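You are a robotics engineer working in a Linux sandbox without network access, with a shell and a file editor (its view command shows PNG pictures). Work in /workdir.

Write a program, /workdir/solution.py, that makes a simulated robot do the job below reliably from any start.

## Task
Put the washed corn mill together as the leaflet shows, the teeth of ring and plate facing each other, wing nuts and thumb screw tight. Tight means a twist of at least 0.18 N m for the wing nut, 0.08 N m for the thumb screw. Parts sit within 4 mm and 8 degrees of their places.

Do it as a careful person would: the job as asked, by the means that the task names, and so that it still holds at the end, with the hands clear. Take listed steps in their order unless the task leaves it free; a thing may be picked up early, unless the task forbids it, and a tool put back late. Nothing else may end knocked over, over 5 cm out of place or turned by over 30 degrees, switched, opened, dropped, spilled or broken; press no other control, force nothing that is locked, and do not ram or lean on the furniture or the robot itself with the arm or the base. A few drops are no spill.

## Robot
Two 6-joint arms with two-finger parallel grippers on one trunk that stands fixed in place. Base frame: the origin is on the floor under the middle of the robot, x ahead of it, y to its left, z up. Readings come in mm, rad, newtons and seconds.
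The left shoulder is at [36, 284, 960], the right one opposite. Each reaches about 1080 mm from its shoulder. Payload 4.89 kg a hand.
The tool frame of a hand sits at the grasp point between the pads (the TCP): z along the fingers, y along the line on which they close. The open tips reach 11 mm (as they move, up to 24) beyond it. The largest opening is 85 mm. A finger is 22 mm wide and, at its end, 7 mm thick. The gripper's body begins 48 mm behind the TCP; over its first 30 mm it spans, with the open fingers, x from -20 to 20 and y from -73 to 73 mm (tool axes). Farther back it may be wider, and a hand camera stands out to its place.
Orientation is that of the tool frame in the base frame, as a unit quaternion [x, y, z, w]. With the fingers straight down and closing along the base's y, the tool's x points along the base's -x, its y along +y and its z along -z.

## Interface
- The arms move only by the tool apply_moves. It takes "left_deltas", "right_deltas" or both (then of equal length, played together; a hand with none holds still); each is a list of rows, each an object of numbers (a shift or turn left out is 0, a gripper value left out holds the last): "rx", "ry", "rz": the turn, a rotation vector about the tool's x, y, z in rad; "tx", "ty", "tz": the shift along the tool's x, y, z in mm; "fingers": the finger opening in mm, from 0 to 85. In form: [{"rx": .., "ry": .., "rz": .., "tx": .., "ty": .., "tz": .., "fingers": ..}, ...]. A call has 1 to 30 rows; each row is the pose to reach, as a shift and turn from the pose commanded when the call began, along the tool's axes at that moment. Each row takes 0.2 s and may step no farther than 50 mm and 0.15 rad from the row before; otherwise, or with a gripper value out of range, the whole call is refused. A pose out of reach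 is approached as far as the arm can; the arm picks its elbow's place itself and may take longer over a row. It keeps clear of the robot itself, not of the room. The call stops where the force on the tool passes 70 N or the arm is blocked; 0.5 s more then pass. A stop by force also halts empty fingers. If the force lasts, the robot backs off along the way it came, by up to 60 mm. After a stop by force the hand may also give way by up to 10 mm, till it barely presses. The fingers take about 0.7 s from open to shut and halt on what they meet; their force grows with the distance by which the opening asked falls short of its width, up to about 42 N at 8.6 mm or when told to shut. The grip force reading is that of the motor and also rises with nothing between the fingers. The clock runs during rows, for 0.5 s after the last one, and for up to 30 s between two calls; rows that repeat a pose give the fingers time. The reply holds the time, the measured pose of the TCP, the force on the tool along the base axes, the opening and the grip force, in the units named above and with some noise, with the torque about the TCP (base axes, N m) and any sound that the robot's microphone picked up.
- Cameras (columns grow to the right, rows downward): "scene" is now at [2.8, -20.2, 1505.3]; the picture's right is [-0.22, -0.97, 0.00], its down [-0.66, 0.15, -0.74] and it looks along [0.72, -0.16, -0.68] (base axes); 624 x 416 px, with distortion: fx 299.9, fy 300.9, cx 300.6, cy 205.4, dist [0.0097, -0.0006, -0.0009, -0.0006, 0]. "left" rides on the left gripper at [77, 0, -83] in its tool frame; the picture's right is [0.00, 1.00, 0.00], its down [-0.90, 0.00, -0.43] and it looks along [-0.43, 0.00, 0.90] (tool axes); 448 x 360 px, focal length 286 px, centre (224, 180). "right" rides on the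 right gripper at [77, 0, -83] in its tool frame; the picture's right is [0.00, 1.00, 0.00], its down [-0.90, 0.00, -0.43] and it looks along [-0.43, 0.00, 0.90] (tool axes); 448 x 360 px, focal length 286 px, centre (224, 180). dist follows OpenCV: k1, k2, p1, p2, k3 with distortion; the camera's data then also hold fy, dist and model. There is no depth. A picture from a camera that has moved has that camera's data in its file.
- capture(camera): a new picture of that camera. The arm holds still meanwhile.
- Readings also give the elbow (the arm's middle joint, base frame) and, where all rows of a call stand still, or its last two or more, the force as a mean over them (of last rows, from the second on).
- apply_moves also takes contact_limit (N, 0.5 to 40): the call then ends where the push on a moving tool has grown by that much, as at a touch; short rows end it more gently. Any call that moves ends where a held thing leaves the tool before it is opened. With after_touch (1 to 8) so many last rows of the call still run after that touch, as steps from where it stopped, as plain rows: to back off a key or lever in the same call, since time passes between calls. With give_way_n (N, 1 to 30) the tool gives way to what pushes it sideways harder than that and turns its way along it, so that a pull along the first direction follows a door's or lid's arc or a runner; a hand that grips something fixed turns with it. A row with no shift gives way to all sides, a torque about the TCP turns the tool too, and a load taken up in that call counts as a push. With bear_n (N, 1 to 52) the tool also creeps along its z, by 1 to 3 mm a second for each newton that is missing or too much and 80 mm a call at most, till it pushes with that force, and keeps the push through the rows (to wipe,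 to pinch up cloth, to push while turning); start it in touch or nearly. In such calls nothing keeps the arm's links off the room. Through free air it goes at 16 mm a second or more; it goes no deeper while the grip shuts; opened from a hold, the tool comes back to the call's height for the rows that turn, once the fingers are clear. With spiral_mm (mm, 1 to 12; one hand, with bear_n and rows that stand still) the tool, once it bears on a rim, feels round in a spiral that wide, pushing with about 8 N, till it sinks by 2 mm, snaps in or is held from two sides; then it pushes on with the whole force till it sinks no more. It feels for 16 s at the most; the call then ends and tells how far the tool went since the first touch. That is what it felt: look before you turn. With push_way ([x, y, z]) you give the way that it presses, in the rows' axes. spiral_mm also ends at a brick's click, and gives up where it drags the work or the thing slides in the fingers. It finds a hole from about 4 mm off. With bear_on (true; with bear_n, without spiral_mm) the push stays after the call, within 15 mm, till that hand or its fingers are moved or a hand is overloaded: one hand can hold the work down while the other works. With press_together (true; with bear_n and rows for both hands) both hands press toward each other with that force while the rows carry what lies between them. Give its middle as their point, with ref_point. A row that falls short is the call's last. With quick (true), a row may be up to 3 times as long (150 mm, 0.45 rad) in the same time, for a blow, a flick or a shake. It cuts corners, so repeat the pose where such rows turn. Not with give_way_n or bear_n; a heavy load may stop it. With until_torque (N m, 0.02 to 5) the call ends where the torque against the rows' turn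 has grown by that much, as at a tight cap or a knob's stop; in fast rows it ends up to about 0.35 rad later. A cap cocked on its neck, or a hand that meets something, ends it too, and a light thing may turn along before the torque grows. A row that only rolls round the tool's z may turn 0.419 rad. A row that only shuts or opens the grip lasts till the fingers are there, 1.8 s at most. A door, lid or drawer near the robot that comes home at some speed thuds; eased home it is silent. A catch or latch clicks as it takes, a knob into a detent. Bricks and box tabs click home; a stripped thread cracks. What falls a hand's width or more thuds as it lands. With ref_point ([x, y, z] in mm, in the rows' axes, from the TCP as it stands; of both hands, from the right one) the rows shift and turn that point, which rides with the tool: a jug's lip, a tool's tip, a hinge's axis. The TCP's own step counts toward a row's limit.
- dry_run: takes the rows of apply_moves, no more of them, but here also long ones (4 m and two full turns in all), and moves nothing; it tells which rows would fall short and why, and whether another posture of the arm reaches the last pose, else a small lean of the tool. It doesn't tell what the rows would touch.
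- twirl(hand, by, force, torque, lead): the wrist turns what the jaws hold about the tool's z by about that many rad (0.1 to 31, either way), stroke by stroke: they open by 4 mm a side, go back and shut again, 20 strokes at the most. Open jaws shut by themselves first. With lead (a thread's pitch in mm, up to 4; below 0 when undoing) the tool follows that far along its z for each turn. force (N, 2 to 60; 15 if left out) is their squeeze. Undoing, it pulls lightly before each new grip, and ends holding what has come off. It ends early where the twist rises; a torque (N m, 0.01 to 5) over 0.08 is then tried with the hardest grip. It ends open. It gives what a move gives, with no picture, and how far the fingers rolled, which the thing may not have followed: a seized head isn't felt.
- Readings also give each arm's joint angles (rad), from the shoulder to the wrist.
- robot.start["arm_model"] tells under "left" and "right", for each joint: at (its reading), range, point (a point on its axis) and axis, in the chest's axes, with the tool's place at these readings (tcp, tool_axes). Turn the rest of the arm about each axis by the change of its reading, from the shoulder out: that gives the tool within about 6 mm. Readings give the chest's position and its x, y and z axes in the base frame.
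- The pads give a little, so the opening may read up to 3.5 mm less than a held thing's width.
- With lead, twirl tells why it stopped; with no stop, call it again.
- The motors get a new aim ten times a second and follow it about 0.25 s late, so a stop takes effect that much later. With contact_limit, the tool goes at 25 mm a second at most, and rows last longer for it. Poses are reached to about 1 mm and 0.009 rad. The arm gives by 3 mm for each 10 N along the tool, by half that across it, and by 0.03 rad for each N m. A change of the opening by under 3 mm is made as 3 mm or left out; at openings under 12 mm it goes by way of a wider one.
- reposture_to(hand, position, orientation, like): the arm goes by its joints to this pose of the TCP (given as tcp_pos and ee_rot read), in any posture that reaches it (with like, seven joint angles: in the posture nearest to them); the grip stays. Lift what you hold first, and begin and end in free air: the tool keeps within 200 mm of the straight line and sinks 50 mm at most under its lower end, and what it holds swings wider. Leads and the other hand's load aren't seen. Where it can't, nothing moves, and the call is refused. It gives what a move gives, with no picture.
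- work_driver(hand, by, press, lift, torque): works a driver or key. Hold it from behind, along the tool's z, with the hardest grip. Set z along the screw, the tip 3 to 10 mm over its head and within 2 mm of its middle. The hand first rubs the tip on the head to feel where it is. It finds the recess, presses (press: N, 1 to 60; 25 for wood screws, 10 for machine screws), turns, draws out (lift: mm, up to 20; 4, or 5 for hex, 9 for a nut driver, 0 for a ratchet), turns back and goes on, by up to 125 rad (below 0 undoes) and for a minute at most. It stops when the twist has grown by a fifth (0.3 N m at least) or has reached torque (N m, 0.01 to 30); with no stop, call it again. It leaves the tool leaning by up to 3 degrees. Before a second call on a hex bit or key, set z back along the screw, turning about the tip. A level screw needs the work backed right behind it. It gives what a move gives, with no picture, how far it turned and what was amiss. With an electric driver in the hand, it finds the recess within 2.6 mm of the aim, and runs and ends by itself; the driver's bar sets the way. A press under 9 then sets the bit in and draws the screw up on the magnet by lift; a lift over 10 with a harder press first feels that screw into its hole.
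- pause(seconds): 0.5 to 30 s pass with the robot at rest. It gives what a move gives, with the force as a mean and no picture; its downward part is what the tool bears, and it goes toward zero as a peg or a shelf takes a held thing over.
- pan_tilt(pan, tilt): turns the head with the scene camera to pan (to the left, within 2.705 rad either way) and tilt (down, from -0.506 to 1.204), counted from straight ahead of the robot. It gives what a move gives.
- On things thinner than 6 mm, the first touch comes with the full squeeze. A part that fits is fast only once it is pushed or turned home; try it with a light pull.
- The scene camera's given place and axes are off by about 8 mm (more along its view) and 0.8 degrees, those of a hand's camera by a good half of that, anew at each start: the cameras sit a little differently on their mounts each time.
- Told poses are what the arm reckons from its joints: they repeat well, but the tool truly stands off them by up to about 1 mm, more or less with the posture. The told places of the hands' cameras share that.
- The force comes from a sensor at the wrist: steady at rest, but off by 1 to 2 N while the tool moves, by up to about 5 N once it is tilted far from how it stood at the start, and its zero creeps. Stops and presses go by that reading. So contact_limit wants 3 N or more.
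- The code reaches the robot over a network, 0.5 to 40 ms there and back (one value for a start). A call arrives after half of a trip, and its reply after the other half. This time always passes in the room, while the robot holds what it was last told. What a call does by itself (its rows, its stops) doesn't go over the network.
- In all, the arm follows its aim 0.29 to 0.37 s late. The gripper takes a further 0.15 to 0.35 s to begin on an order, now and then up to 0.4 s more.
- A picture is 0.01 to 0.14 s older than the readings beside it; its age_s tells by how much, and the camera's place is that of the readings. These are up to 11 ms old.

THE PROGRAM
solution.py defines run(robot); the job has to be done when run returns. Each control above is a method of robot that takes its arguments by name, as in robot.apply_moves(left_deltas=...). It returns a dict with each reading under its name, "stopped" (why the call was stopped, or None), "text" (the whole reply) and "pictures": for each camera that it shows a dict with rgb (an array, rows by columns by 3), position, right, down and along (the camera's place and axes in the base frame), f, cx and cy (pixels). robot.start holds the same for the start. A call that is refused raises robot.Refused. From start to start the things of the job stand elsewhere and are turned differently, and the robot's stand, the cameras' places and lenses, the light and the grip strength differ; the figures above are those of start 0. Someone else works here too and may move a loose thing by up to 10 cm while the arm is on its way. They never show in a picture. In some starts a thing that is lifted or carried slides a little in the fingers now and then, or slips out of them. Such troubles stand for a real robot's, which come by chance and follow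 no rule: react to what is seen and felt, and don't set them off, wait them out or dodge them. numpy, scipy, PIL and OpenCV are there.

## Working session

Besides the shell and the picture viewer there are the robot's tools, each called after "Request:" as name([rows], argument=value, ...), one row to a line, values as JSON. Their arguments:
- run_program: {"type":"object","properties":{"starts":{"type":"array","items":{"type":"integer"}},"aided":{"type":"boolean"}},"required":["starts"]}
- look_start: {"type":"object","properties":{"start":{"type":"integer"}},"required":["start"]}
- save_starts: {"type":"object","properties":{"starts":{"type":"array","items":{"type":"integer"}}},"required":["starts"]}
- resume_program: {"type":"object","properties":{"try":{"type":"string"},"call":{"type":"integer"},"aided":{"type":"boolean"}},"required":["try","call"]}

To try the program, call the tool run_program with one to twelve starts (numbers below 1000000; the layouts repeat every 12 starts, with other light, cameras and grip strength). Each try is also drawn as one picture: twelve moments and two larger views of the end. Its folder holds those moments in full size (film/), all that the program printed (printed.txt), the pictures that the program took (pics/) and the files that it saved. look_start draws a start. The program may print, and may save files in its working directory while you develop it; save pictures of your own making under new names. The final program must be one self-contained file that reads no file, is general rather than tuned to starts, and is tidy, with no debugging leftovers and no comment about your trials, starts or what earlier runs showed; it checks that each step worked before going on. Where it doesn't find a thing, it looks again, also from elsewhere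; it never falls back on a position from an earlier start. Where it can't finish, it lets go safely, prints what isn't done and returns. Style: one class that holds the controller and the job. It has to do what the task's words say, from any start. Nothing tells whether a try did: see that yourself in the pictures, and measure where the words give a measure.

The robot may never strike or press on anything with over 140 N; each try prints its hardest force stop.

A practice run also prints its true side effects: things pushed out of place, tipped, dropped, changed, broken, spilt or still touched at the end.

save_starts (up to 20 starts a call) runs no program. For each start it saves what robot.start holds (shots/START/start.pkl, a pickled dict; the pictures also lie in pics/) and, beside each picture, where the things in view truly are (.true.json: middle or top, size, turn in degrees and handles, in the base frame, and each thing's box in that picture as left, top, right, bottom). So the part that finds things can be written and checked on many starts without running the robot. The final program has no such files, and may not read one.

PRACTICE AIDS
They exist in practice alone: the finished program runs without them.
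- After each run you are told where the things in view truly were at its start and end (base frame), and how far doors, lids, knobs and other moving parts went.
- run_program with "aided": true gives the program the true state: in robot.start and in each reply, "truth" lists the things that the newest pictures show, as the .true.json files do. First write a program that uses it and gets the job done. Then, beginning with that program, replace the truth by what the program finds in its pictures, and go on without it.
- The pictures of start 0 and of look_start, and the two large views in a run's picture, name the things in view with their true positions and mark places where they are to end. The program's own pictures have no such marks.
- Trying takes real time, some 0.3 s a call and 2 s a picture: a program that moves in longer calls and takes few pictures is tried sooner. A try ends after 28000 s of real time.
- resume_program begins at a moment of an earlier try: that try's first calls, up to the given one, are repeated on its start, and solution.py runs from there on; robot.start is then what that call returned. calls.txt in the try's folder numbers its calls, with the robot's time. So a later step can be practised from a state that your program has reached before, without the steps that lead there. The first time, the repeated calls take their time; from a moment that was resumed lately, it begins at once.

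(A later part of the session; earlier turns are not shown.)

View /workdir/w/a.png

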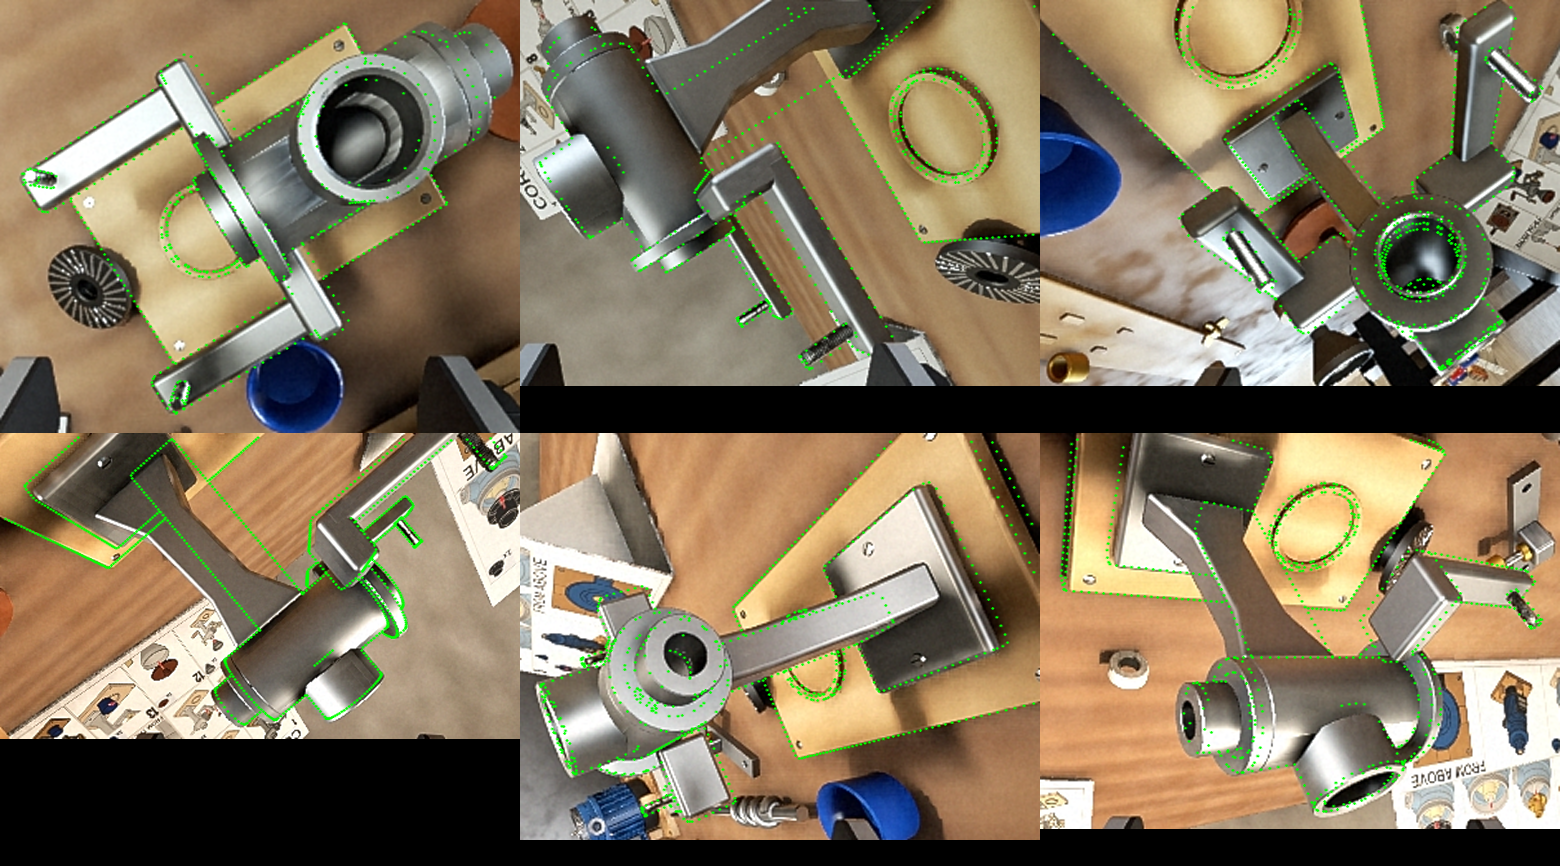

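```bash
cd /workdir && ls -la . src w runs && wc -l src/*.py w/*.py
```

```text
.:
total 68
drwxr-xr-x  8 agent agent  4096 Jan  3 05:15 .
drwxr-xr-x 22 root  root   4096 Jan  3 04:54 ..
drwxr-xr-x  2 agent agent  4096 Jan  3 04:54 pics
drwxr-xr-x  9 agent agent  4096 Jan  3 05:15 runs
drwxr-xr-x 28 agent agent  4096 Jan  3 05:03 shots
-rw-r--r--  1 agent agent 30630 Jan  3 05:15 solution.py
drwxr-xr-x  2 agent agent  4096 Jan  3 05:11 src
drwxr-xr-x  3 agent agent  4096 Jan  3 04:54 start0
drwxr-xr-x  2 agent agent  4096 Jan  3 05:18 w

runs:
total 36
drwxr-xr-x 9 agent agent 4096 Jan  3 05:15 .
drwxr-xr-x 8 agent agent 4096 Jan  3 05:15 ..
drwxr-xr-x 4 agent agent 4096 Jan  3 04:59 002_start0
drwxr-xr-x 3 agent agent 4096 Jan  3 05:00 003_start3
drwxr-xr-x 4 agent agent 4096 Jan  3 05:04 005_start8
drwxr-xr-x 4 agent agent 4096 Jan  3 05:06 006_start0
drwxr-xr-x 4 agent agent 4096 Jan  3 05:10 007_start0
drwxr-xr-x 4 agent agent 4096 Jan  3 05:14 008_start0
drwxr-xr-x 4 agent agent 4096 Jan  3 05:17 009_start8

src:
total 52
drwxr-xr-x 2 agent agent 4096 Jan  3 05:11 .
drwxr-xr-x 8 agent agent 4096 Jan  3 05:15 ..
-rw-r--r-- 1 agent agent 9510 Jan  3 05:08 a_geometry.py
-rw-r--r-- 1 agent agent 1226 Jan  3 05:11 b_models.py
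-rw-r--r-- 1 agent agent 7265 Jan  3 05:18 c_arm.py
-rw-r--r-- 1 agent agent 6354 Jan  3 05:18 d_vision.py
-rw-r--r-- 1 agent agent 8905 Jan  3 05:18 e_motion.py

w:
total 3204
drwxr-xr-x 2 agent agent    4096 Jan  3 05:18 .
drwxr-xr-x 8 agent agent    4096 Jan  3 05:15 ..
-rw-r--r-- 1 agent agent 2086517 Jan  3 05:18 a.png
-rw-r--r-- 1 agent agent 1140080 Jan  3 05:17 b.png
-rw-r--r-- 1 agent agent    1784 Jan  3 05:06 ba0.py
-rw-r--r-- 1 agent agent    1353 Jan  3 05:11 dev.py
-rw-r--r-- 1 agent agent     645 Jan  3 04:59 geo.py
-rw-r--r-- 1 agent agent    1618 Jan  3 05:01 kin.py
-rw-r--r-- 1 agent agent    2028 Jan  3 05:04 lib0.py
-rw-r--r-- 1 agent agent    1939 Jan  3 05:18 m1.py
-rw-r--r-- 1 agent agent     736 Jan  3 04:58 mont.py
-rw-r--r-- 1 agent agent    2613 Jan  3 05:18 off.py
-rw-r--r-- 1 agent agent    1820 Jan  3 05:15 t1.py
-rw-r--r-- 1 agent agent     668 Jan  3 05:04 view.py
  237 src/a_geometry.py
   26 src/b_models.py
  149 src/c_arm.py
  133 src/d_vision.py
  187 src/e_motion.py
   29 w/ba0.py
   22 w/dev.py
   14 w/geo.py
   40 w/kin.py
   41 w/lib0.py
   23 w/m1.py
   16 w/mont.py
   55 w/off.py
   31 w/t1.py
   12 w/view.py
 1015 total
```

```bash
cd /workdir && cat src/a_geometry.py src/b_models.py src/c_arm.py
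```

```text
"""Puts the corn mill together with two arms, the head camera and the two hand cameras.

Lengths are in mm, angles in rad, and poses are 4 x 4 matrices in the robot's base frame unless
their name says otherwise. The bench frame has its origin on the table top under the face of the
mill's flange: x points to the back of the table, y along the barrel toward its mouth, z up.
"""
import itertools
from types import SimpleNamespace

import cv2
import numpy as np
from scipy.spatial import ConvexHull, cKDTree
from scipy.spatial.transform import Rotation

X, Y, Z = np.eye(3)
HANDS = ("left", "right")
DEG = np.pi / 180


# ---------------------------------------------------------------------------------------- poses

def unit(v):
    v = np.asarray(v, float)
    return v / np.maximum(np.linalg.norm(v, axis=-1, keepdims=True), 1e-12)


def norm(v):
    return np.linalg.norm(v, axis=-1)


def pose(axes=None, origin=(0, 0, 0)):
    matrix = np.eye(4)
    if axes is not None:
        matrix[:3, :3] = axes
    matrix[:3, 3] = origin
    return matrix


def shift(vector):
    return pose(None, vector)


def turn(rotation_vector, about=(0, 0, 0)):
    axes = cv2.Rodrigues(np.asarray(rotation_vector, float))[0]
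    return pose(axes, about - axes @ about)


def inverse(matrix):
    return pose(matrix[:3, :3].T, -matrix[:3, :3].T @ matrix[:3, 3])


def apply(matrix, points):
    return np.asarray(points) @ matrix[:3, :3].T + matrix[:3, 3]


def turn_of(matrix):
    return Rotation.from_matrix(matrix[:3, :3]).as_rotvec()


def small_move(six):
    """The pose for a shift (first three numbers) and a rotation vector (last three)."""
    return shift(six[:3]) @ turn(six[3:])


def six_of(matrix):
    return np.r_[matrix[:3, 3], turn_of(matrix)]


def frame(z, y, origin=(0, 0, 0)):
    """The pose with the given z axis whose y axis is as near as can be to the given one."""
    z = unit(z)
    x = unit(np.cross(y, z))
    return pose(np.c_[x, np.cross(z, x), z], origin)


def angle_between(a, b):
    return float(np.arccos(np.clip(unit(a) @ unit(b), -1, 1)))


def swing(a, b):
    """The rotation vector of the shortest turn that takes direction a to direction b."""
    axis = np.cross(a, b)
    if norm(axis) < 1e-9:
        axis = np.cross(a, X if abs(unit(a)[0]) < 0.9 else Y)
    return unit(axis) * angle_between(a, b)


def direction(azimuth, lean):
    """The unit vector that leans from straight up toward an azimuth."""
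    return np.array([np.sin(lean) * np.cos(azimuth), np.sin(lean) * np.sin(azimuth), np.cos(lean)])


def wrap(angle, period=2 * np.pi):
    return (angle + period / 2) % period - period / 2


def box_distance(points, low, high):
    """Signed distances of points from boxes that are square to the axes; arrays broadcast."""
    beyond = np.maximum(low - points, points - high)
    return norm(np.maximum(beyond, 0)) + np.minimum(beyond.max(axis=-1), 0)


# --------------------------------------------------------------------------------------- solids

def hull(points, paint, crease=50 * DEG):
    """A convex piece: its corners, face planes, triangles, and edges with their two normals."""
    points = np.asarray(points, float)
    shape = ConvexHull(points)
    normals = shape.equations[:, :3]
    face, corner = np.nonzero(shape.neighbors > np.arange(len(normals))[:, None])
    other = shape.neighbors[face, corner]
    bend = np.einsum("ij,ij->i", normals[face], normals[other])
    edges = np.stack([points[shape.simplices[face, (corner + 1) % 3]],
                      points[shape.simplices[face, (corner + 2) % 3]],
                      normals[face], normals[other]], axis=1)
    real = bend < 0.99999
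    distinct = np.unique(shape.equations.round(4), axis=0, return_index=True)[1]
    return SimpleNamespace(corners=points[shape.vertices], planes=shape.equations[distinct],
                           triangles=points[shape.simplices], edges=edges[real],
                           sharp=bend[real] < np.cos(crease), paint=paint, bore=None)


def block(xs, ys, zs, paint, bevel=0.0):
    corners = np.array(list(itertools.product(xs, ys, zs)), float)
    if not bevel:
        return hull(corners, paint)
    inward = bevel * np.sign(corners.mean(axis=0) - corners)
    return hull(np.vstack([corners + inward * (1 - axis) for axis in (X, Y, Z)]), paint)


def slab(axis, span, outline, paint):
    """A convex outline, given in the two other coordinates, drawn out along axis 0, 1 or 2."""
    return hull([np.insert(np.array(p, float), axis, end) for p in outline for end in span], paint)


def rod(axis, stations, widths, paint, at=(0, 0), bore=None, floor=0.0):
    """A round piece along axis 0, 1 or 2, with a diameter (and bore) at each of its stations."""
    def circles(places, diameters):
        count = 4 * int(np.ceil(np.sqrt(np.max(diameters)) * 1.3))
        angles = np.arange(count) * 2 * np.pi / count
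        circle = np.c_[np.cos(angles), np.sin(angles)] / 2
        return np.vstack([np.insert(circle * width + at, axis, place, axis=1)
                          for place, width in zip(places, np.broadcast_to(diameters, len(places)))])

    piece = hull(circles(stations, widths), paint)
    if bore is not None:
        piece.bore = hull(circles((stations[0] + floor, *stations[1:]), bore), paint)
    return piece


def depth_in(piece, points):
    """How deep points lie in a piece's material; below zero outside of it."""
    depth = -(points @ piece.planes[:, :3].T + piece.planes[:, 3]).max(axis=1)
    return np.minimum(depth, -depth_in(piece.bore, points)) if piece.bore else depth


def thin_out(points, spacing):
    return points[np.unique(np.floor(points / spacing), axis=0, return_index=True)[1]]


def skin_of(piece, spacing):
    """Points spread over a piece's surface."""
    points = []
    for a, b, c in np.vstack([piece.triangles] + ([piece.bore.triangles] if piece.bore else [])):
        a, b, c = min(((a, b, c), (b, c, a), (c, a, b)), key=lambda t: norm(t[1] - t[2]))
        along = np.linspace(0, 1, int(max(norm(b - a), norm(c - a)) / spacing) + 2)[:, None, None]
        across = np.linspace(b, c, int(norm(c - b) / spacing) + 2)
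        points.append((a + along * (across - a)).reshape(-1, 3))
    points = np.vstack(points)
    if piece.bore:
        probes = 0.3 * np.array(list(itertools.product((-1, 1), repeat=3)))
        points = points[np.any([depth_in(piece, points + p) > 0 for p in probes], axis=0)]
    return points


def solid(pieces, spacing=1.5):
    """A thing made of convex pieces, with points along its edges and over its surface."""
    edges = np.vstack([p.edges for p in pieces]
                      + [p.bore.edges[p.bore.sharp] for p in pieces if p.bore])
    sharp = np.concatenate([p.sharp for p in pieces])
    rim = np.arange(len(edges)) >= len(sharp)
    sharp = np.r_[sharp, np.ones(rim.sum(), bool)]
    lengths = norm(edges[:, 1] - edges[:, 0])
    counts = np.maximum(1, np.round(lengths / spacing)).astype(int)
    index = np.repeat(np.arange(len(edges)), counts)
    share = np.concatenate([(np.arange(n) + 0.5) / n for n in counts])[:, None]
    points = edges[index, 0] * (1 - share) + edges[index, 1] * share
    outside = np.all([depth_in(p, points) < 0.05 for p in pieces], axis=0)
    index, points = index[outside], points[outside]
    corners = np.vstack([p.corners for p in pieces])
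    middle = (corners.min(axis=0) + corners.max(axis=0)) / 2
    for piece in pieces:
        piece.middle = (piece.corners.min(axis=0) + piece.corners.max(axis=0)) / 2
        piece.radius = norm(piece.corners - piece.middle).max()
    return SimpleNamespace(
        pieces=pieces, points=points, tangents=unit(edges[index, 1] - edges[index, 0]),
        normals=edges[index, 2:], sharp=sharp[index], rim=rim[index],
        lengths=(lengths / counts)[index], corners=corners[ConvexHull(corners).vertices],
        middle=middle, radius=norm(corners - middle).max(), spacing=spacing, skin=None)


def skin(shape):
    if shape.skin is None:
        shape.skin = thin_out(np.vstack([skin_of(p, shape.spacing) for p in shape.pieces]),
                              shape.spacing)
    return shape.skin


def crossing(piece, eye, rays):
    """Where rays from an eye enter and leave a convex piece, in multiples of their lengths."""
    height = (piece.planes[:, :3] @ eye + piece.planes[:, 3])[:, None]
    slope = piece.planes[:, :3] @ rays.T
    slope[np.abs(slope) < 1e-9] = 1e-9
    where = -height / slope
    return np.where(slope < 0, where, 0).max(axis=0), np.where(slope > 0, where, 1e9).min(axis=0)


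def first_hit(shape, eye, rays, graze=0.0):
    """For unit rays: the distance to the solid (inf for a miss) and the piece that is met."""
    nearest, met = np.full(len(rays), np.inf), np.full(len(rays), -1)
    for number, piece in enumerate(shape.pieces):
        toward = piece.middle - eye
        near = np.nonzero(toward @ toward - (rays @ toward) ** 2 < piece.radius ** 2)[0]
        if not len(near):
            continue
        enter, leave = crossing(piece, eye, rays[near])
        if piece.bore:
            first, last = crossing(piece.bore, eye, rays[near])
            enter = np.where((first < enter + 0.01) & (last > enter), last, enter)
        hit = (leave > enter + graze + 0.02) & (enter < nearest[near])
        nearest[near[hit]], met[near[hit]] = enter[hit], number
    return nearest, met


def hidden_by(shape, eye, points):
    sight = points - eye
    return first_hit(shape, eye, unit(sight), graze=0.3)[0] < norm(sight) - 0.6


# ------------------------------------------------------------------------- the mill and its parts

TABLE_TOP = 740.0
AXIS_HEIGHT = 150.0

def room_boxes():
    """What stands round the mill's end of the table, as (pose, low, high) in the bench frame."""
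    level = pose()
    stairs = shift((0, -367, 577)) @ turn(0.574 * X)
    near_leaflet = shift((141, 397, 0)) @ turn(0.42 * Y)
    far_leaflet = shift((238, -285, 0)) @ turn(-0.34 * Z) @ turn(0.42 * Y)
    boxes = [(level, (-295, -548, -740), (520, 915, 0)),          # table
             (level, (-360, 950, -740), (600, 1500, 1200)),       # side wall
             (level, (-250, 535, 0), (40, 900, 175)),             # pump
             (level, (-215, 363, 0), (5, 540, 26)),               # tray and impeller
             (near_leaflet, (0, -218, -20), (12, 218, 305)),
             (far_leaflet, (0, -222, -20), (12, 222, 305)),
             (stairs, (-101, -1500, -3), (600, 1500, 400)),       # stringers
             (stairs, (-250, -1500, 105), (600, 1500, 1200))]     # treads and railing
    return (np.array([inverse(b[0]) for b in boxes]), np.array([b[1] for b in boxes], float),
            np.array([b[2] for b in boxes], float))


ROOM = room_boxes()


# ------------------------------------------------------------------------------------------ arms
# Joint vectors hold the six joints that move. The left arm is the mirror image of the right one.

ARM_BASE = np.array([60.0, -420.0, 960.0])
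UPPER_ARM, FOREARM, SIDE_STEP, WRIST_LINK, HAND_LENGTH = 425.0, 392.0, 134.0, 100.0, 242.0
JOINT_LOW = np.array([-2.0, -1.5, 0.16, -1.05, -2.85, -2.98])
JOINT_HIGH = np.array([2.0, 1.9, 2.7, 4.66, 2.85, 2.98])
JOINT_WEIGHT = np.array([1.5, 1.5, 1.0, 0.6, 0.6, 0.3])
STRAIGHT_WRIST = 0.22  # with the fifth joint nearer to zero, a tool pose leaves the posture open
FINGERS_DOWN = np.diag([-1.0, 1.0, -1.0])
MIRROR = {"right": np.eye(4), "left": np.diag([1.0, -1.0, 1.0, 1.0])}
CAMERA_MOUNT = frame((-0.4305, 0, 0.9026), (-0.9026, 0, -0.4305), (76.5, 0, -84.0))
OPEN = 85.0
JOINT_LEVER = np.array([700.0, 600.0, 400.0, 280.0, 250.0, 100.0])
FOLDED = np.array([-0.5, -0.45, 2.1, 1.65, 1.57, 0.0])
TRUNK = (np.array([(-150, -560, 0), (-150, -90, 0)]), np.array([(190, 560, 830), (90, 90, 1650)]))
BOX_CORNERS = np.array(list(itertools.product((0, 1), repeat=3)))
TRAVEL_MARGIN = 14.0


def spin(axis, angle):
    c, s = np.cos(angle), np.sin(angle)
    return np.array((((1, 0, 0), (0, c, -s), (0, s, c)), ((c, 0, s), (0, 1, 0), (-s, 0, c)),
                     ((c, -s, 0), (s, c, 0), (0, 0, 1)))[axis])


def arm_chain(hand, joints):
    """The tool's pose, and the points that the arm's links run through."""
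    swivel, lift, elbow, pitch, yaw, roll = joints
    at_elbow = UPPER_ARM * np.array([np.sin(lift), 0, np.cos(lift)])
    at_wrist = at_elbow + FOREARM * np.array([np.sin(lift + elbow), 0, np.cos(lift + elbow)])
    wrist = spin(1, lift + elbow - pitch)
    axes = wrist @ spin(0, np.pi / 2 - yaw) @ spin(2, -roll) @ FINGERS_DOWN
    last = at_wrist + SIDE_STEP * Y + WRIST_LINK * wrist[:, 0]
    points = [138 * Y, at_elbow + 138 * Y, at_elbow + 7 * Y, at_wrist + 7 * Y,
              at_wrist + SIDE_STEP * Y, last, last + 110 * axes[:, 2]]
    base = MIRROR[hand] @ pose(spin(2, swivel), ARM_BASE)
    return base @ pose(axes, last + HAND_LENGTH * axes[:, 2]) @ MIRROR[hand], apply(base, points)


def joints_for(hand, tool, side=1):
    """The joints for a tool pose, with the wrist bent to one side (1 or -1), or None."""
    tool = MIRROR[hand] @ tool @ MIRROR[hand]
    wrist = tool[:3, 3] - HAND_LENGTH * tool[:3, 2] - ARM_BASE
    out = np.hypot(wrist[0], wrist[1])
    if out < SIDE_STEP + 20:
        return None
    swivel = np.arctan2(wrist[1], wrist[0]) - np.arcsin(SIDE_STEP / out)
    axes = spin(2, -swivel) @ tool[:3, :3] @ FINGERS_DOWN
    yaw = side * np.arccos(min(1.0, max(-1.0, -axes[1, 2])))
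    slope = np.arctan2(side * axes[0, 2], side * axes[2, 2])
    ahead = np.sqrt(out ** 2 - SIDE_STEP ** 2) - WRIST_LINK * np.cos(slope)
    up = wrist[2] + WRIST_LINK * np.sin(slope)
    bend = (ahead ** 2 + up ** 2 - UPPER_ARM ** 2 - FOREARM ** 2) / (2 * UPPER_ARM * FOREARM)
    if abs(bend) > 1 or abs(yaw) < STRAIGHT_WRIST:
        return None
    elbow = np.arccos(bend)
    lift = np.arctan2(ahead, up) - np.arctan2(FOREARM * np.sin(elbow), UPPER_ARM + FOREARM * bend)
    rest = (spin(1, slope) @ spin(0, np.pi / 2 - yaw)).T @ axes
    joints = np.array([swivel, lift, elbow, wrap(lift + elbow - slope - 1.8) + 1.8, yaw,
                       -np.arctan2(rest[1, 0], rest[0, 0])])
    return joints if np.all((joints > JOINT_LOW) & (joints < JOINT_HIGH)) else None


def arm_ball_table():
    """Balls that cover the arm: their middles as blends of the chain's points, and their radii."""
    links = ((0, 8, 62), (1, 3, 78), (2, 10, 48), (3, 3, 46), (4, 2, 46), (5, 3, 44))
    knots = np.eye(7)
    balls = [((1 - s) * knots[first] + s * knots[first + 1], radius)
             for first, count, radius in links for s in np.arange(1, count + 1) / count]
    balls += [(knots[joint], 60) for joint in (3, 4, 5)]
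    return np.array([b[0] for b in balls]), np.array([b[1] for b in balls], float)


ARM_BLEND, ARM_RADII = arm_ball_table()
LONG_LINKS = slice(0, 19)  # the balls of the upper arm and forearm, which the hand can fold onto


def tip_reach(opening):
    """How far the finger tips stand beyond the TCP at an opening."""
    return np.sqrt(57.5 ** 2 - (opening / 2 - 5.6) ** 2) - 33.0


def hand_boxes(narrow, wide):
    """Boxes (low and high corners, tool frame) round the hand between two openings."""
    inner, outer = narrow / 2, wide / 2
    long, short = tip_reach(max(narrow, 11.0)), tip_reach(wide)
    finger = [((-11, inner, short - 38), (11, outer + 8, long)),
              ((-8, inner + 6, short - 38), (8, outer + 14, long - 17)),
              ((-19.5, inner + 1, short - 58), (19.5, outer + 20, long - 36)),
              ((-14, inner + 8, short - 60), (14, outer + 31, long - 42)),
              ((-19.5, max(inner - 14, 0), -95), (19.5, max(outer + 31, 62), long - 53))]
    other = [((low[0], -high[1], low[2]), (high[0], -low[1], high[2])) for low, high in finger]
    body = [((-31, -43, -90), (31, 43, -62)), ((-38, -43, -145), (38, 43, -80)),
            ((30, -26, -130), (104, 26, -70))]
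    boxes = np.array(finger + other + body, float)
    return boxes[:, 0], boxes[:, 1]


def other(hand):
    return HANDS[hand == "left"]


def effort(start, goal):
    """A measure of the way between two postures; passing the straight wrist counts extra."""
    return np.abs(goal - start) @ JOINT_WEIGHT + 1.5 * (start[4] * goal[4] < 0)


def legs(start, goal):
    """The postures of a joint move; through the straight wrist only the fifth joint turns."""
    if start[4] * goal[4] > 0:
        return [start, goal]
    before = start + (goal - start) * start[4] / (start[4] - goal[4])
    after = before.copy()
    after[4] = 0.3 * np.sign(goal[4])
    before[4] = -after[4]
    return [start, before, after, goal]


def sweep(hand, start, goal):
    """Tool poses, one for each row, along a straight line in joint space."""
    flips = start[4] * goal[4] < 0
    for count in itertools.count(7 if flips else 1, 2 if flips else 1):
        tools = [arm_chain(hand, joints)[0] for joints in np.linspace(start, goal, count + 1)]
        steps = np.array([six_of(inverse(a) @ b) for a, b in itertools.pairwise(tools)])
        if (norm(steps[:, :3]).max() < 44 and norm(steps[:, 3:]).max() < 0.135
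                and np.abs(goal - start).max() / count < 0.2):
            return tools[1:]


def line(start, goal, step, turn_step=0.13):
    """Tool poses, one for each row, along a straight line."""
    six = six_of(inverse(start) @ goal)
    count = int(max(norm(six[:3]) / step, norm(six[3:]) / turn_step)) + 1
    return [start @ small_move(six * share) for share in np.arange(1, count + 1) / count]


def finger_poses(opening):
    """The two fingers in the tool frame; a finger's origin is at the tip of its gripping face."""
    tip = shift((0, opening / 2, tip_reach(opening)))
    return tip, turn(np.pi * Z) @ tip


PAD = solid([block((-11, 11), (0, 5.0), (-37.5, 0), "black")])
FINGER = solid([block((-11.4, 11.4), (-0.3, 7), (-38, 0.4), "black"),
                slab(0, (-7.5, 7.5), [(6, -2), (9, -2), (14, -20), (16, -45), (6, -45)], "black"),
                slab(0, (-20, 20), [(1, -39), (18, -36), (60, -62), (60, -90), (-8, -90)], "black")])
```

```bash
cd /workdir && cat src/d_vision.py src/e_motion.py
```

```text
# ---------------------------------------------------------------------------------------- vision

def make_view(data):
    """A picture without distortion, with its camera."""
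    matrix = np.array([[data["f"], 0, data["cx"] - 0.5],
                       [0, data.get("fy", data["f"]), data["cy"] - 0.5], [0, 0, 1]])
    rgb = np.asarray(data["rgb"], np.float32)
    if data.get("dist") is not None:
        rgb = cv2.undistort(rgb, matrix, np.asarray(data["dist"], float))
    axes = Rotation.from_matrix(np.c_[data["right"], data["down"], data["along"]]).as_matrix()
    told = pose(axes, data["position"])
    return SimpleNamespace(image=cv2.GaussianBlur(rgb, (0, 0), 0.6), matrix=matrix, told=told,
                           pose=told, hand=None)


def pixels_of(view, seen):
    """The pixels of points that are given in the camera's frame."""
    seen = seen @ view.matrix.T
    return seen[..., :2] / np.maximum(seen[..., 2:], 1.0)


def project(view, points):
    return pixels_of(view, (points - view.pose[:3, 3]) @ view.pose[:3, :3])


def rays_of(view, pixels):
    """Unit rays through pixels, in the camera's frame."""
    return unit(np.insert(np.asarray(pixels, float), 2, 1, axis=-1) @ np.linalg.inv(view.matrix).T)


def on_level(view, pixels, height):
    rays = rays_of(view, pixels) @ view.pose[:3, :3].T
    return view.pose[:3, 3] + rays * (height - view.pose[2, 3]) / np.minimum(rays[..., 2:], -1e-3)


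def in_picture(view, pixels, border=3):
    size = np.array(view.image.shape[1::-1])
    return np.all((pixels > border) & (pixels < size - 1 - border), axis=-1)


def sample(image, pixels):
    """An image's values at an array (rows by columns by 2) of pixels."""
    return cv2.remap(image, pixels.astype(np.float32), None, cv2.INTER_LINEAR,
                     borderMode=cv2.BORDER_REPLICATE)


def behind_fingers(view, seen):
    """Which points, given in a hand camera's frame, its own fingers hide."""
    points, eye = apply(view.mount, seen), view.mount[:3, 3]
    hidden = np.zeros(len(seen), bool)
    for finger in finger_poses(view.opening):
        local = inverse(finger)
        hidden |= hidden_by(FINGER, apply(local, eye), apply(local, points))
    return hidden


def outline(view, shape, seen_at, blockers=(), most=400):
    """The visible edges of a solid at a pose in the camera's frame: points, tangents, lengths."""
    eye = inverse(seen_at)[:3, 3]
    facing = np.einsum("ijk,ik->ij", shape.normals, eye - shape.points) > 0
    index = np.nonzero((facing[:, 0] != facing[:, 1]) | (shape.sharp & facing[:, 0]) | shape.rim)[0]
    index = index[in_picture(view, pixels_of(view, apply(seen_at, shape.points[index])))]
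    stride = len(index) // (2 * most) + 1
    index = index[::stride]
    index = index[~hidden_by(shape, eye, shape.points[index])]
    seen = apply(seen_at, shape.points[index])
    hidden = behind_fingers(view, seen) if view.hand and shape is not PAD else seen[:, 2] < 0
    for blocker, where in blockers:
        local = inverse(where) @ view.pose
        hidden |= hidden_by(blocker, local[:3, 3], apply(local, seen))
    index, seen = index[~hidden], seen[~hidden]
    pixels = pixels_of(view, seen)
    along = pixels_of(view, seen + shape.tangents[index] @ seen_at[:3, :3].T) - pixels
    return SimpleNamespace(points=shape.points[index], pixels=pixels,
                           normals=unit(along)[:, ::-1] * (1, -1),
                           lengths=norm(along) * shape.lengths[index] * stride)


def edges_across(view, marks, reach):
    """For each outline point: the offsets of the picture's edges across it, and their strengths."""
    offsets = np.arange(-np.ceil(reach) - 2, np.ceil(reach) + 3)
    profile = sample(view.image, marks.pixels[:, None] + offsets[:, None] * marks.normals[:, None])
    change, colour = profile[:, 2:] - profile[:, :-2], profile[:, 2:] + profile[:, :-2] + 40
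    brighter = np.einsum("ijk,ijk->ij", change, unit(colour))
    slope = np.sqrt(np.maximum(9 * norm(change) ** 2 - 8 * brighter ** 2, 1e-6))
    before, peak, after = slope[:, :-2], slope[:, 1:-1], slope[:, 2:]
    is_peak = (peak >= before) & (peak > after)
    between = 0.5 * (before - after) / np.where(is_peak, before - 2 * peak + after, -np.inf)
    contrast = (2 * peak / norm(colour[:, 1:-1])) ** 2
    return offsets[2:-2] + between, is_peak * contrast / (contrast + 0.16 ** 2)


def edge_support(view, marks, spread=0.8):
    """For each outline point: how well the picture shows an edge there, from 0 to 1."""
    if not len(marks.points):
        return np.zeros(0)
    offsets, strengths = edges_across(view, marks, 2.5 * spread)
    return (strengths * np.exp(-0.5 * (offsets / spread) ** 2)).max(axis=1)


def fit_edges(sightings, doubt, spreads):
    """Adjusts parameters until outlines lie on the pictures' edges.

    A sighting is a view, a solid, a function from the parameters to the solid's pose in the
    camera's frame, and the things that may hide it. The parameters start at zero, give or take
    their doubt. The search narrows through the spreads (pixels).
    """
    doubt = np.asarray(doubt, float)
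    scaled = np.zeros(len(doubt))
    for spread in spreads:
        rows = []
        for view, shape, place, blockers in sightings:
            marks = outline(view, shape, place(scaled * doubt), blockers)
            if len(marks.points) < 5:
                continue
            nudged = [pixels_of(view, apply(place((scaled + nudge) * doubt), marks.points))
                      for nudge in 1e-3 * np.eye(len(doubt))]
            slopes = np.einsum("pij,ij->ip", nudged - marks.pixels, marks.normals) / 1e-3
            rows.append((slopes, marks.lengths, *edges_across(view, marks, 2.5 * spread + 1)))
        if not rows:
            break
        slopes, lengths, offsets, strengths = map(np.concatenate, zip(*rows))
        step = np.zeros(len(doubt))
        for _ in range(8):
            misses = offsets - (slopes @ step)[:, None]
            odds = strengths ** 2 * np.exp(-0.5 * (misses / spread) ** 2)
            odds *= (lengths / (odds.sum(axis=1) + 0.1) / (8 * spread ** 2))[:, None]
            step = np.linalg.solve(slopes.T * odds.sum(axis=1) @ slopes + np.eye(len(doubt)),
                                   slopes.T @ (odds * offsets).sum(axis=1) - scaled)
        scaled += step
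    return scaled * doubt


class MillAssembler:
    """Moves the arms, finds the parts and puts them together."""

    def __init__(self, robot):
        self.robot = robot
        self.state = dict(robot.start)
        self.random = np.random.default_rng(0)
        self.aim = {hand: self.tool(hand) for hand in HANDS}
        self.mount = {hand: CAMERA_MOUNT for hand in HANDS}
        self.load = {hand: None for hand in HANDS}
        self.bench = None
        self.cloud = None

    # ------------------------------------------------------------------------------- readings

    def tool(self, hand):
        return pose(Rotation.from_quat(self.state[hand + "_ee_rot"]).as_matrix(),
                    self.state[hand + "_tcp_pos"])

    def joints(self, hand):
        return np.delete(self.state[hand + "_joint angles"], 2)

    def side(self, hand):
        return 1 if self.joints(hand)[4] > 0 else -1

    def opening(self, hand):
        return float(np.clip(self.state[hand + "_gripper_width"], 0, OPEN + 0.5))

    def force(self, hand):
        return np.array(self.state[hand + "_contact_force"], float)

    def torque(self, hand):
        return np.array(self.state[hand + "_ft_torque"], float)

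    # ------------------------------------------------------------------------------ clearance

    def room_distance(self, points):
        frames, low, high = ROOM
        frames = frames @ inverse(self.bench)
        local = points @ frames[:, :3, :3].transpose(0, 2, 1) + frames[:, None, :3, 3]
        return box_distance(local, low[:, None], high[:, None]).min(axis=0)

    def arm_is_clear(self, hand, tool, chain):
        balls = ARM_BLEND @ chain
        reach = ARM_RADII + 12
        ends = apply(tool, [(0, 0, 0), (0, 45, -55), (0, -45, -55), (77, 0, -95)])
        if np.any(norm(balls[LONG_LINKS, None] - ends) < ARM_RADII[LONG_LINKS, None] + 55):
            return False
        other_tool, other_chain = arm_chain(other(hand), self.joints(other(hand)))
        others = np.vstack([ARM_BLEND @ other_chain, apply(other_tool, [-20 * Z])])
        if norm(np.vstack([balls, ends])[:, None] - others).min() < 190:
            return False
        if box_distance(np.vstack([balls[11:], ends])[:, None], *TRUNK).min() < 90:
            return False
        if self.bench is None:
            return True
        return bool(np.all(self.room_distance(balls) > reach)
                    and np.all(self.cloud.query(balls, distance_upper_bound=92)[0] > reach))

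    def hand_clearance(self, tool, boxes, enough):
        """The hand's distance from the room and the things, up to what is enough."""
        low, high = boxes
        corners = (low[:, None] + (high - low)[:, None] * BOX_CORNERS).reshape(-1, 3)
        least = min(enough, self.room_distance(apply(tool, corners)).min())
        middles, radii = apply(tool, (low + high) / 2), norm(high - low) / 2 + enough
        near = self.cloud.query(middles, distance_upper_bound=radii.max())[0] < radii
        for box in np.nonzero(near)[0]:
            if least < 0:
                break
            points = self.cloud.data[self.cloud.query_ball_point(middles[box], radii[box])]
            points = (points - tool[:3, 3]) @ tool[:3, :3]
            least = min(least, box_distance(points, low[box], high[box]).min())
        return least

    def is_clear(self, hand, joints, margin, boxes=None):
        tool, chain = arm_chain(hand, joints)
        if not self.arm_is_clear(hand, tool, chain):
            return False
        if self.bench is None:
            return True
        if boxes is None:
            boxes = hand_boxes(self.opening(hand), self.opening(hand))
            if self.load[hand] is not None:
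                points = apply(tool, self.load[hand].points)
                if (self.room_distance(points).min() < margin
                        or self.cloud.query(points, distance_upper_bound=margin)[0].min() < margin):
                    return False
        return self.hand_clearance(tool, boxes, margin) >= margin

    # ---------------------------------------------------------------------------------- moves

    def send(self, hand, tools, fingers=None, **options):
        """Plays tool poses as rows. Tells whether the hand got to the last one."""
        for first in range(0, len(tools), 30):
            rows = [dict(zip(("tx", "ty", "tz", "rx", "ry", "rz"),
                             six_of(inverse(self.aim[hand]) @ tool).round(5).tolist()))
                    for tool in tools[first:first + 30]]
            if fingers is not None:
                rows[0]["fingers"] = float(np.clip(fingers, 0, OPEN))
            self.state = self.robot.apply_moves(**{hand + "_deltas": rows}, **options)
            if self.state["stopped"] or "out of reach" in self.state["text"]:
                self.aim[hand] = self.tool(hand)
                return False
            self.aim[hand] = tools[first + len(rows) - 1]
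        return True

    def slide(self, hand, goal, step=40.0, rest=0, **options):
        """Moves the tool in a straight line."""
        return self.send(hand, line(self.aim[hand], goal, step) + [goal] * rest, **options)

    def set_fingers(self, hand, opening):
        self.send(hand, [self.aim[hand]], fingers=opening)

    def leg_is_clear(self, hand, start, goal):
        for a, b in itertools.pairwise(legs(start, goal)):
            count = int(np.abs(b - a) @ JOINT_LEVER / 25) + 2
            for share in self.random.permutation(np.linspace(0, 1, count)[1:]):
                if not self.is_clear(hand, a + share * (b - a), TRAVEL_MARGIN):
                    return False
        return True

    def route(self, hand, start, goal):
        """Postures from start to goal with clear legs between them, grown from both ends."""
        if self.leg_is_clear(hand, start, goal):
            return [start, goal]
        trees = [[start]], [[goal]]
        for attempt in range(500):
            grown, facing = trees[attempt % 2], trees[1 - attempt % 2]
            path = grown[self.random.integers(len(grown))]
            via = path[-1] + self.random.normal(size=6) * (0.1 + attempt / 400) / JOINT_WEIGHT ** 0.5
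            via[1:3] += (FOLDED[1:3] - via[1:3]) * self.random.uniform(0, 0.5)
            via = np.clip(via, JOINT_LOW, JOINT_HIGH)
            if abs(via[4]) < 0.3 or not self.leg_is_clear(hand, path[-1], via):
                continue
            grown.append(path + [via])
            nearest = min(facing, key=lambda p: effort(p[-1], via))
            if self.leg_is_clear(hand, nearest[-1], via):
                whole = grown[-1] + nearest[::-1]
                return self.shortened(hand, whole[::-1] if attempt % 2 else whole)
        return None

    def shortened(self, hand, path):
        for skip in range(len(path) - 1, 1, -1):
            if self.leg_is_clear(hand, path[0], path[skip]):
                return path[:1] + self.shortened(hand, path[skip:])
        return path if len(path) < 3 else path[:1] + self.shortened(hand, path[1:])

    def travel(self, hand, goal):
        """Takes the arm to a posture through free air. Tells whether it got there."""
        path = self.route(hand, self.joints(hand), goal)
        if path is None:
            return False
        tools = [tool for leg in itertools.pairwise(path) for a, b in itertools.pairwise(legs(*leg))
                 for tool in sweep(hand, a, b)]
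        return self.send(hand, tools + tools[-1:])

    # -------------------------------------------------------------------------------- looking

    def picture(self, hand):
        data = self.robot.capture(camera=hand)["pictures"][hand]
        view = make_view(data)
        view.hand, view.opening = hand, self.opening(hand)
        view.tool = view.told @ inverse(CAMERA_MOUNT)
        view.mount = self.mount[hand]
        view.pose = view.tool @ view.mount
        self.aim[hand] = view.tool
        return view

    def viewpoint(self, hand, target, toward, distance, slack=0.35):
        """A clear posture in which the hand's camera sees a point from about a direction."""
        here, found = self.joints(hand), []
        for attempt in range(400):
            stray = self.random.normal(size=3) * slack * attempt / 800
            line_of_sight = -unit(toward + stray)
            camera = frame(line_of_sight, unit(self.random.normal(size=3)),
                           target - distance * line_of_sight) @ turn(-0.1 * X)
            for side in (1, -1):
                joints = joints_for(hand, camera @ inverse(CAMERA_MOUNT), side)
                if joints is not None:
                    cost = effort(here, joints) + 8 * angle_between(toward, -line_of_sight)
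                    found.append((cost, joints))
        for cost, joints in sorted(found, key=lambda item: item[0])[:150]:
            if self.is_clear(hand, joints, TRAVEL_MARGIN + 5):
                return cost, joints
        return np.inf, None
```

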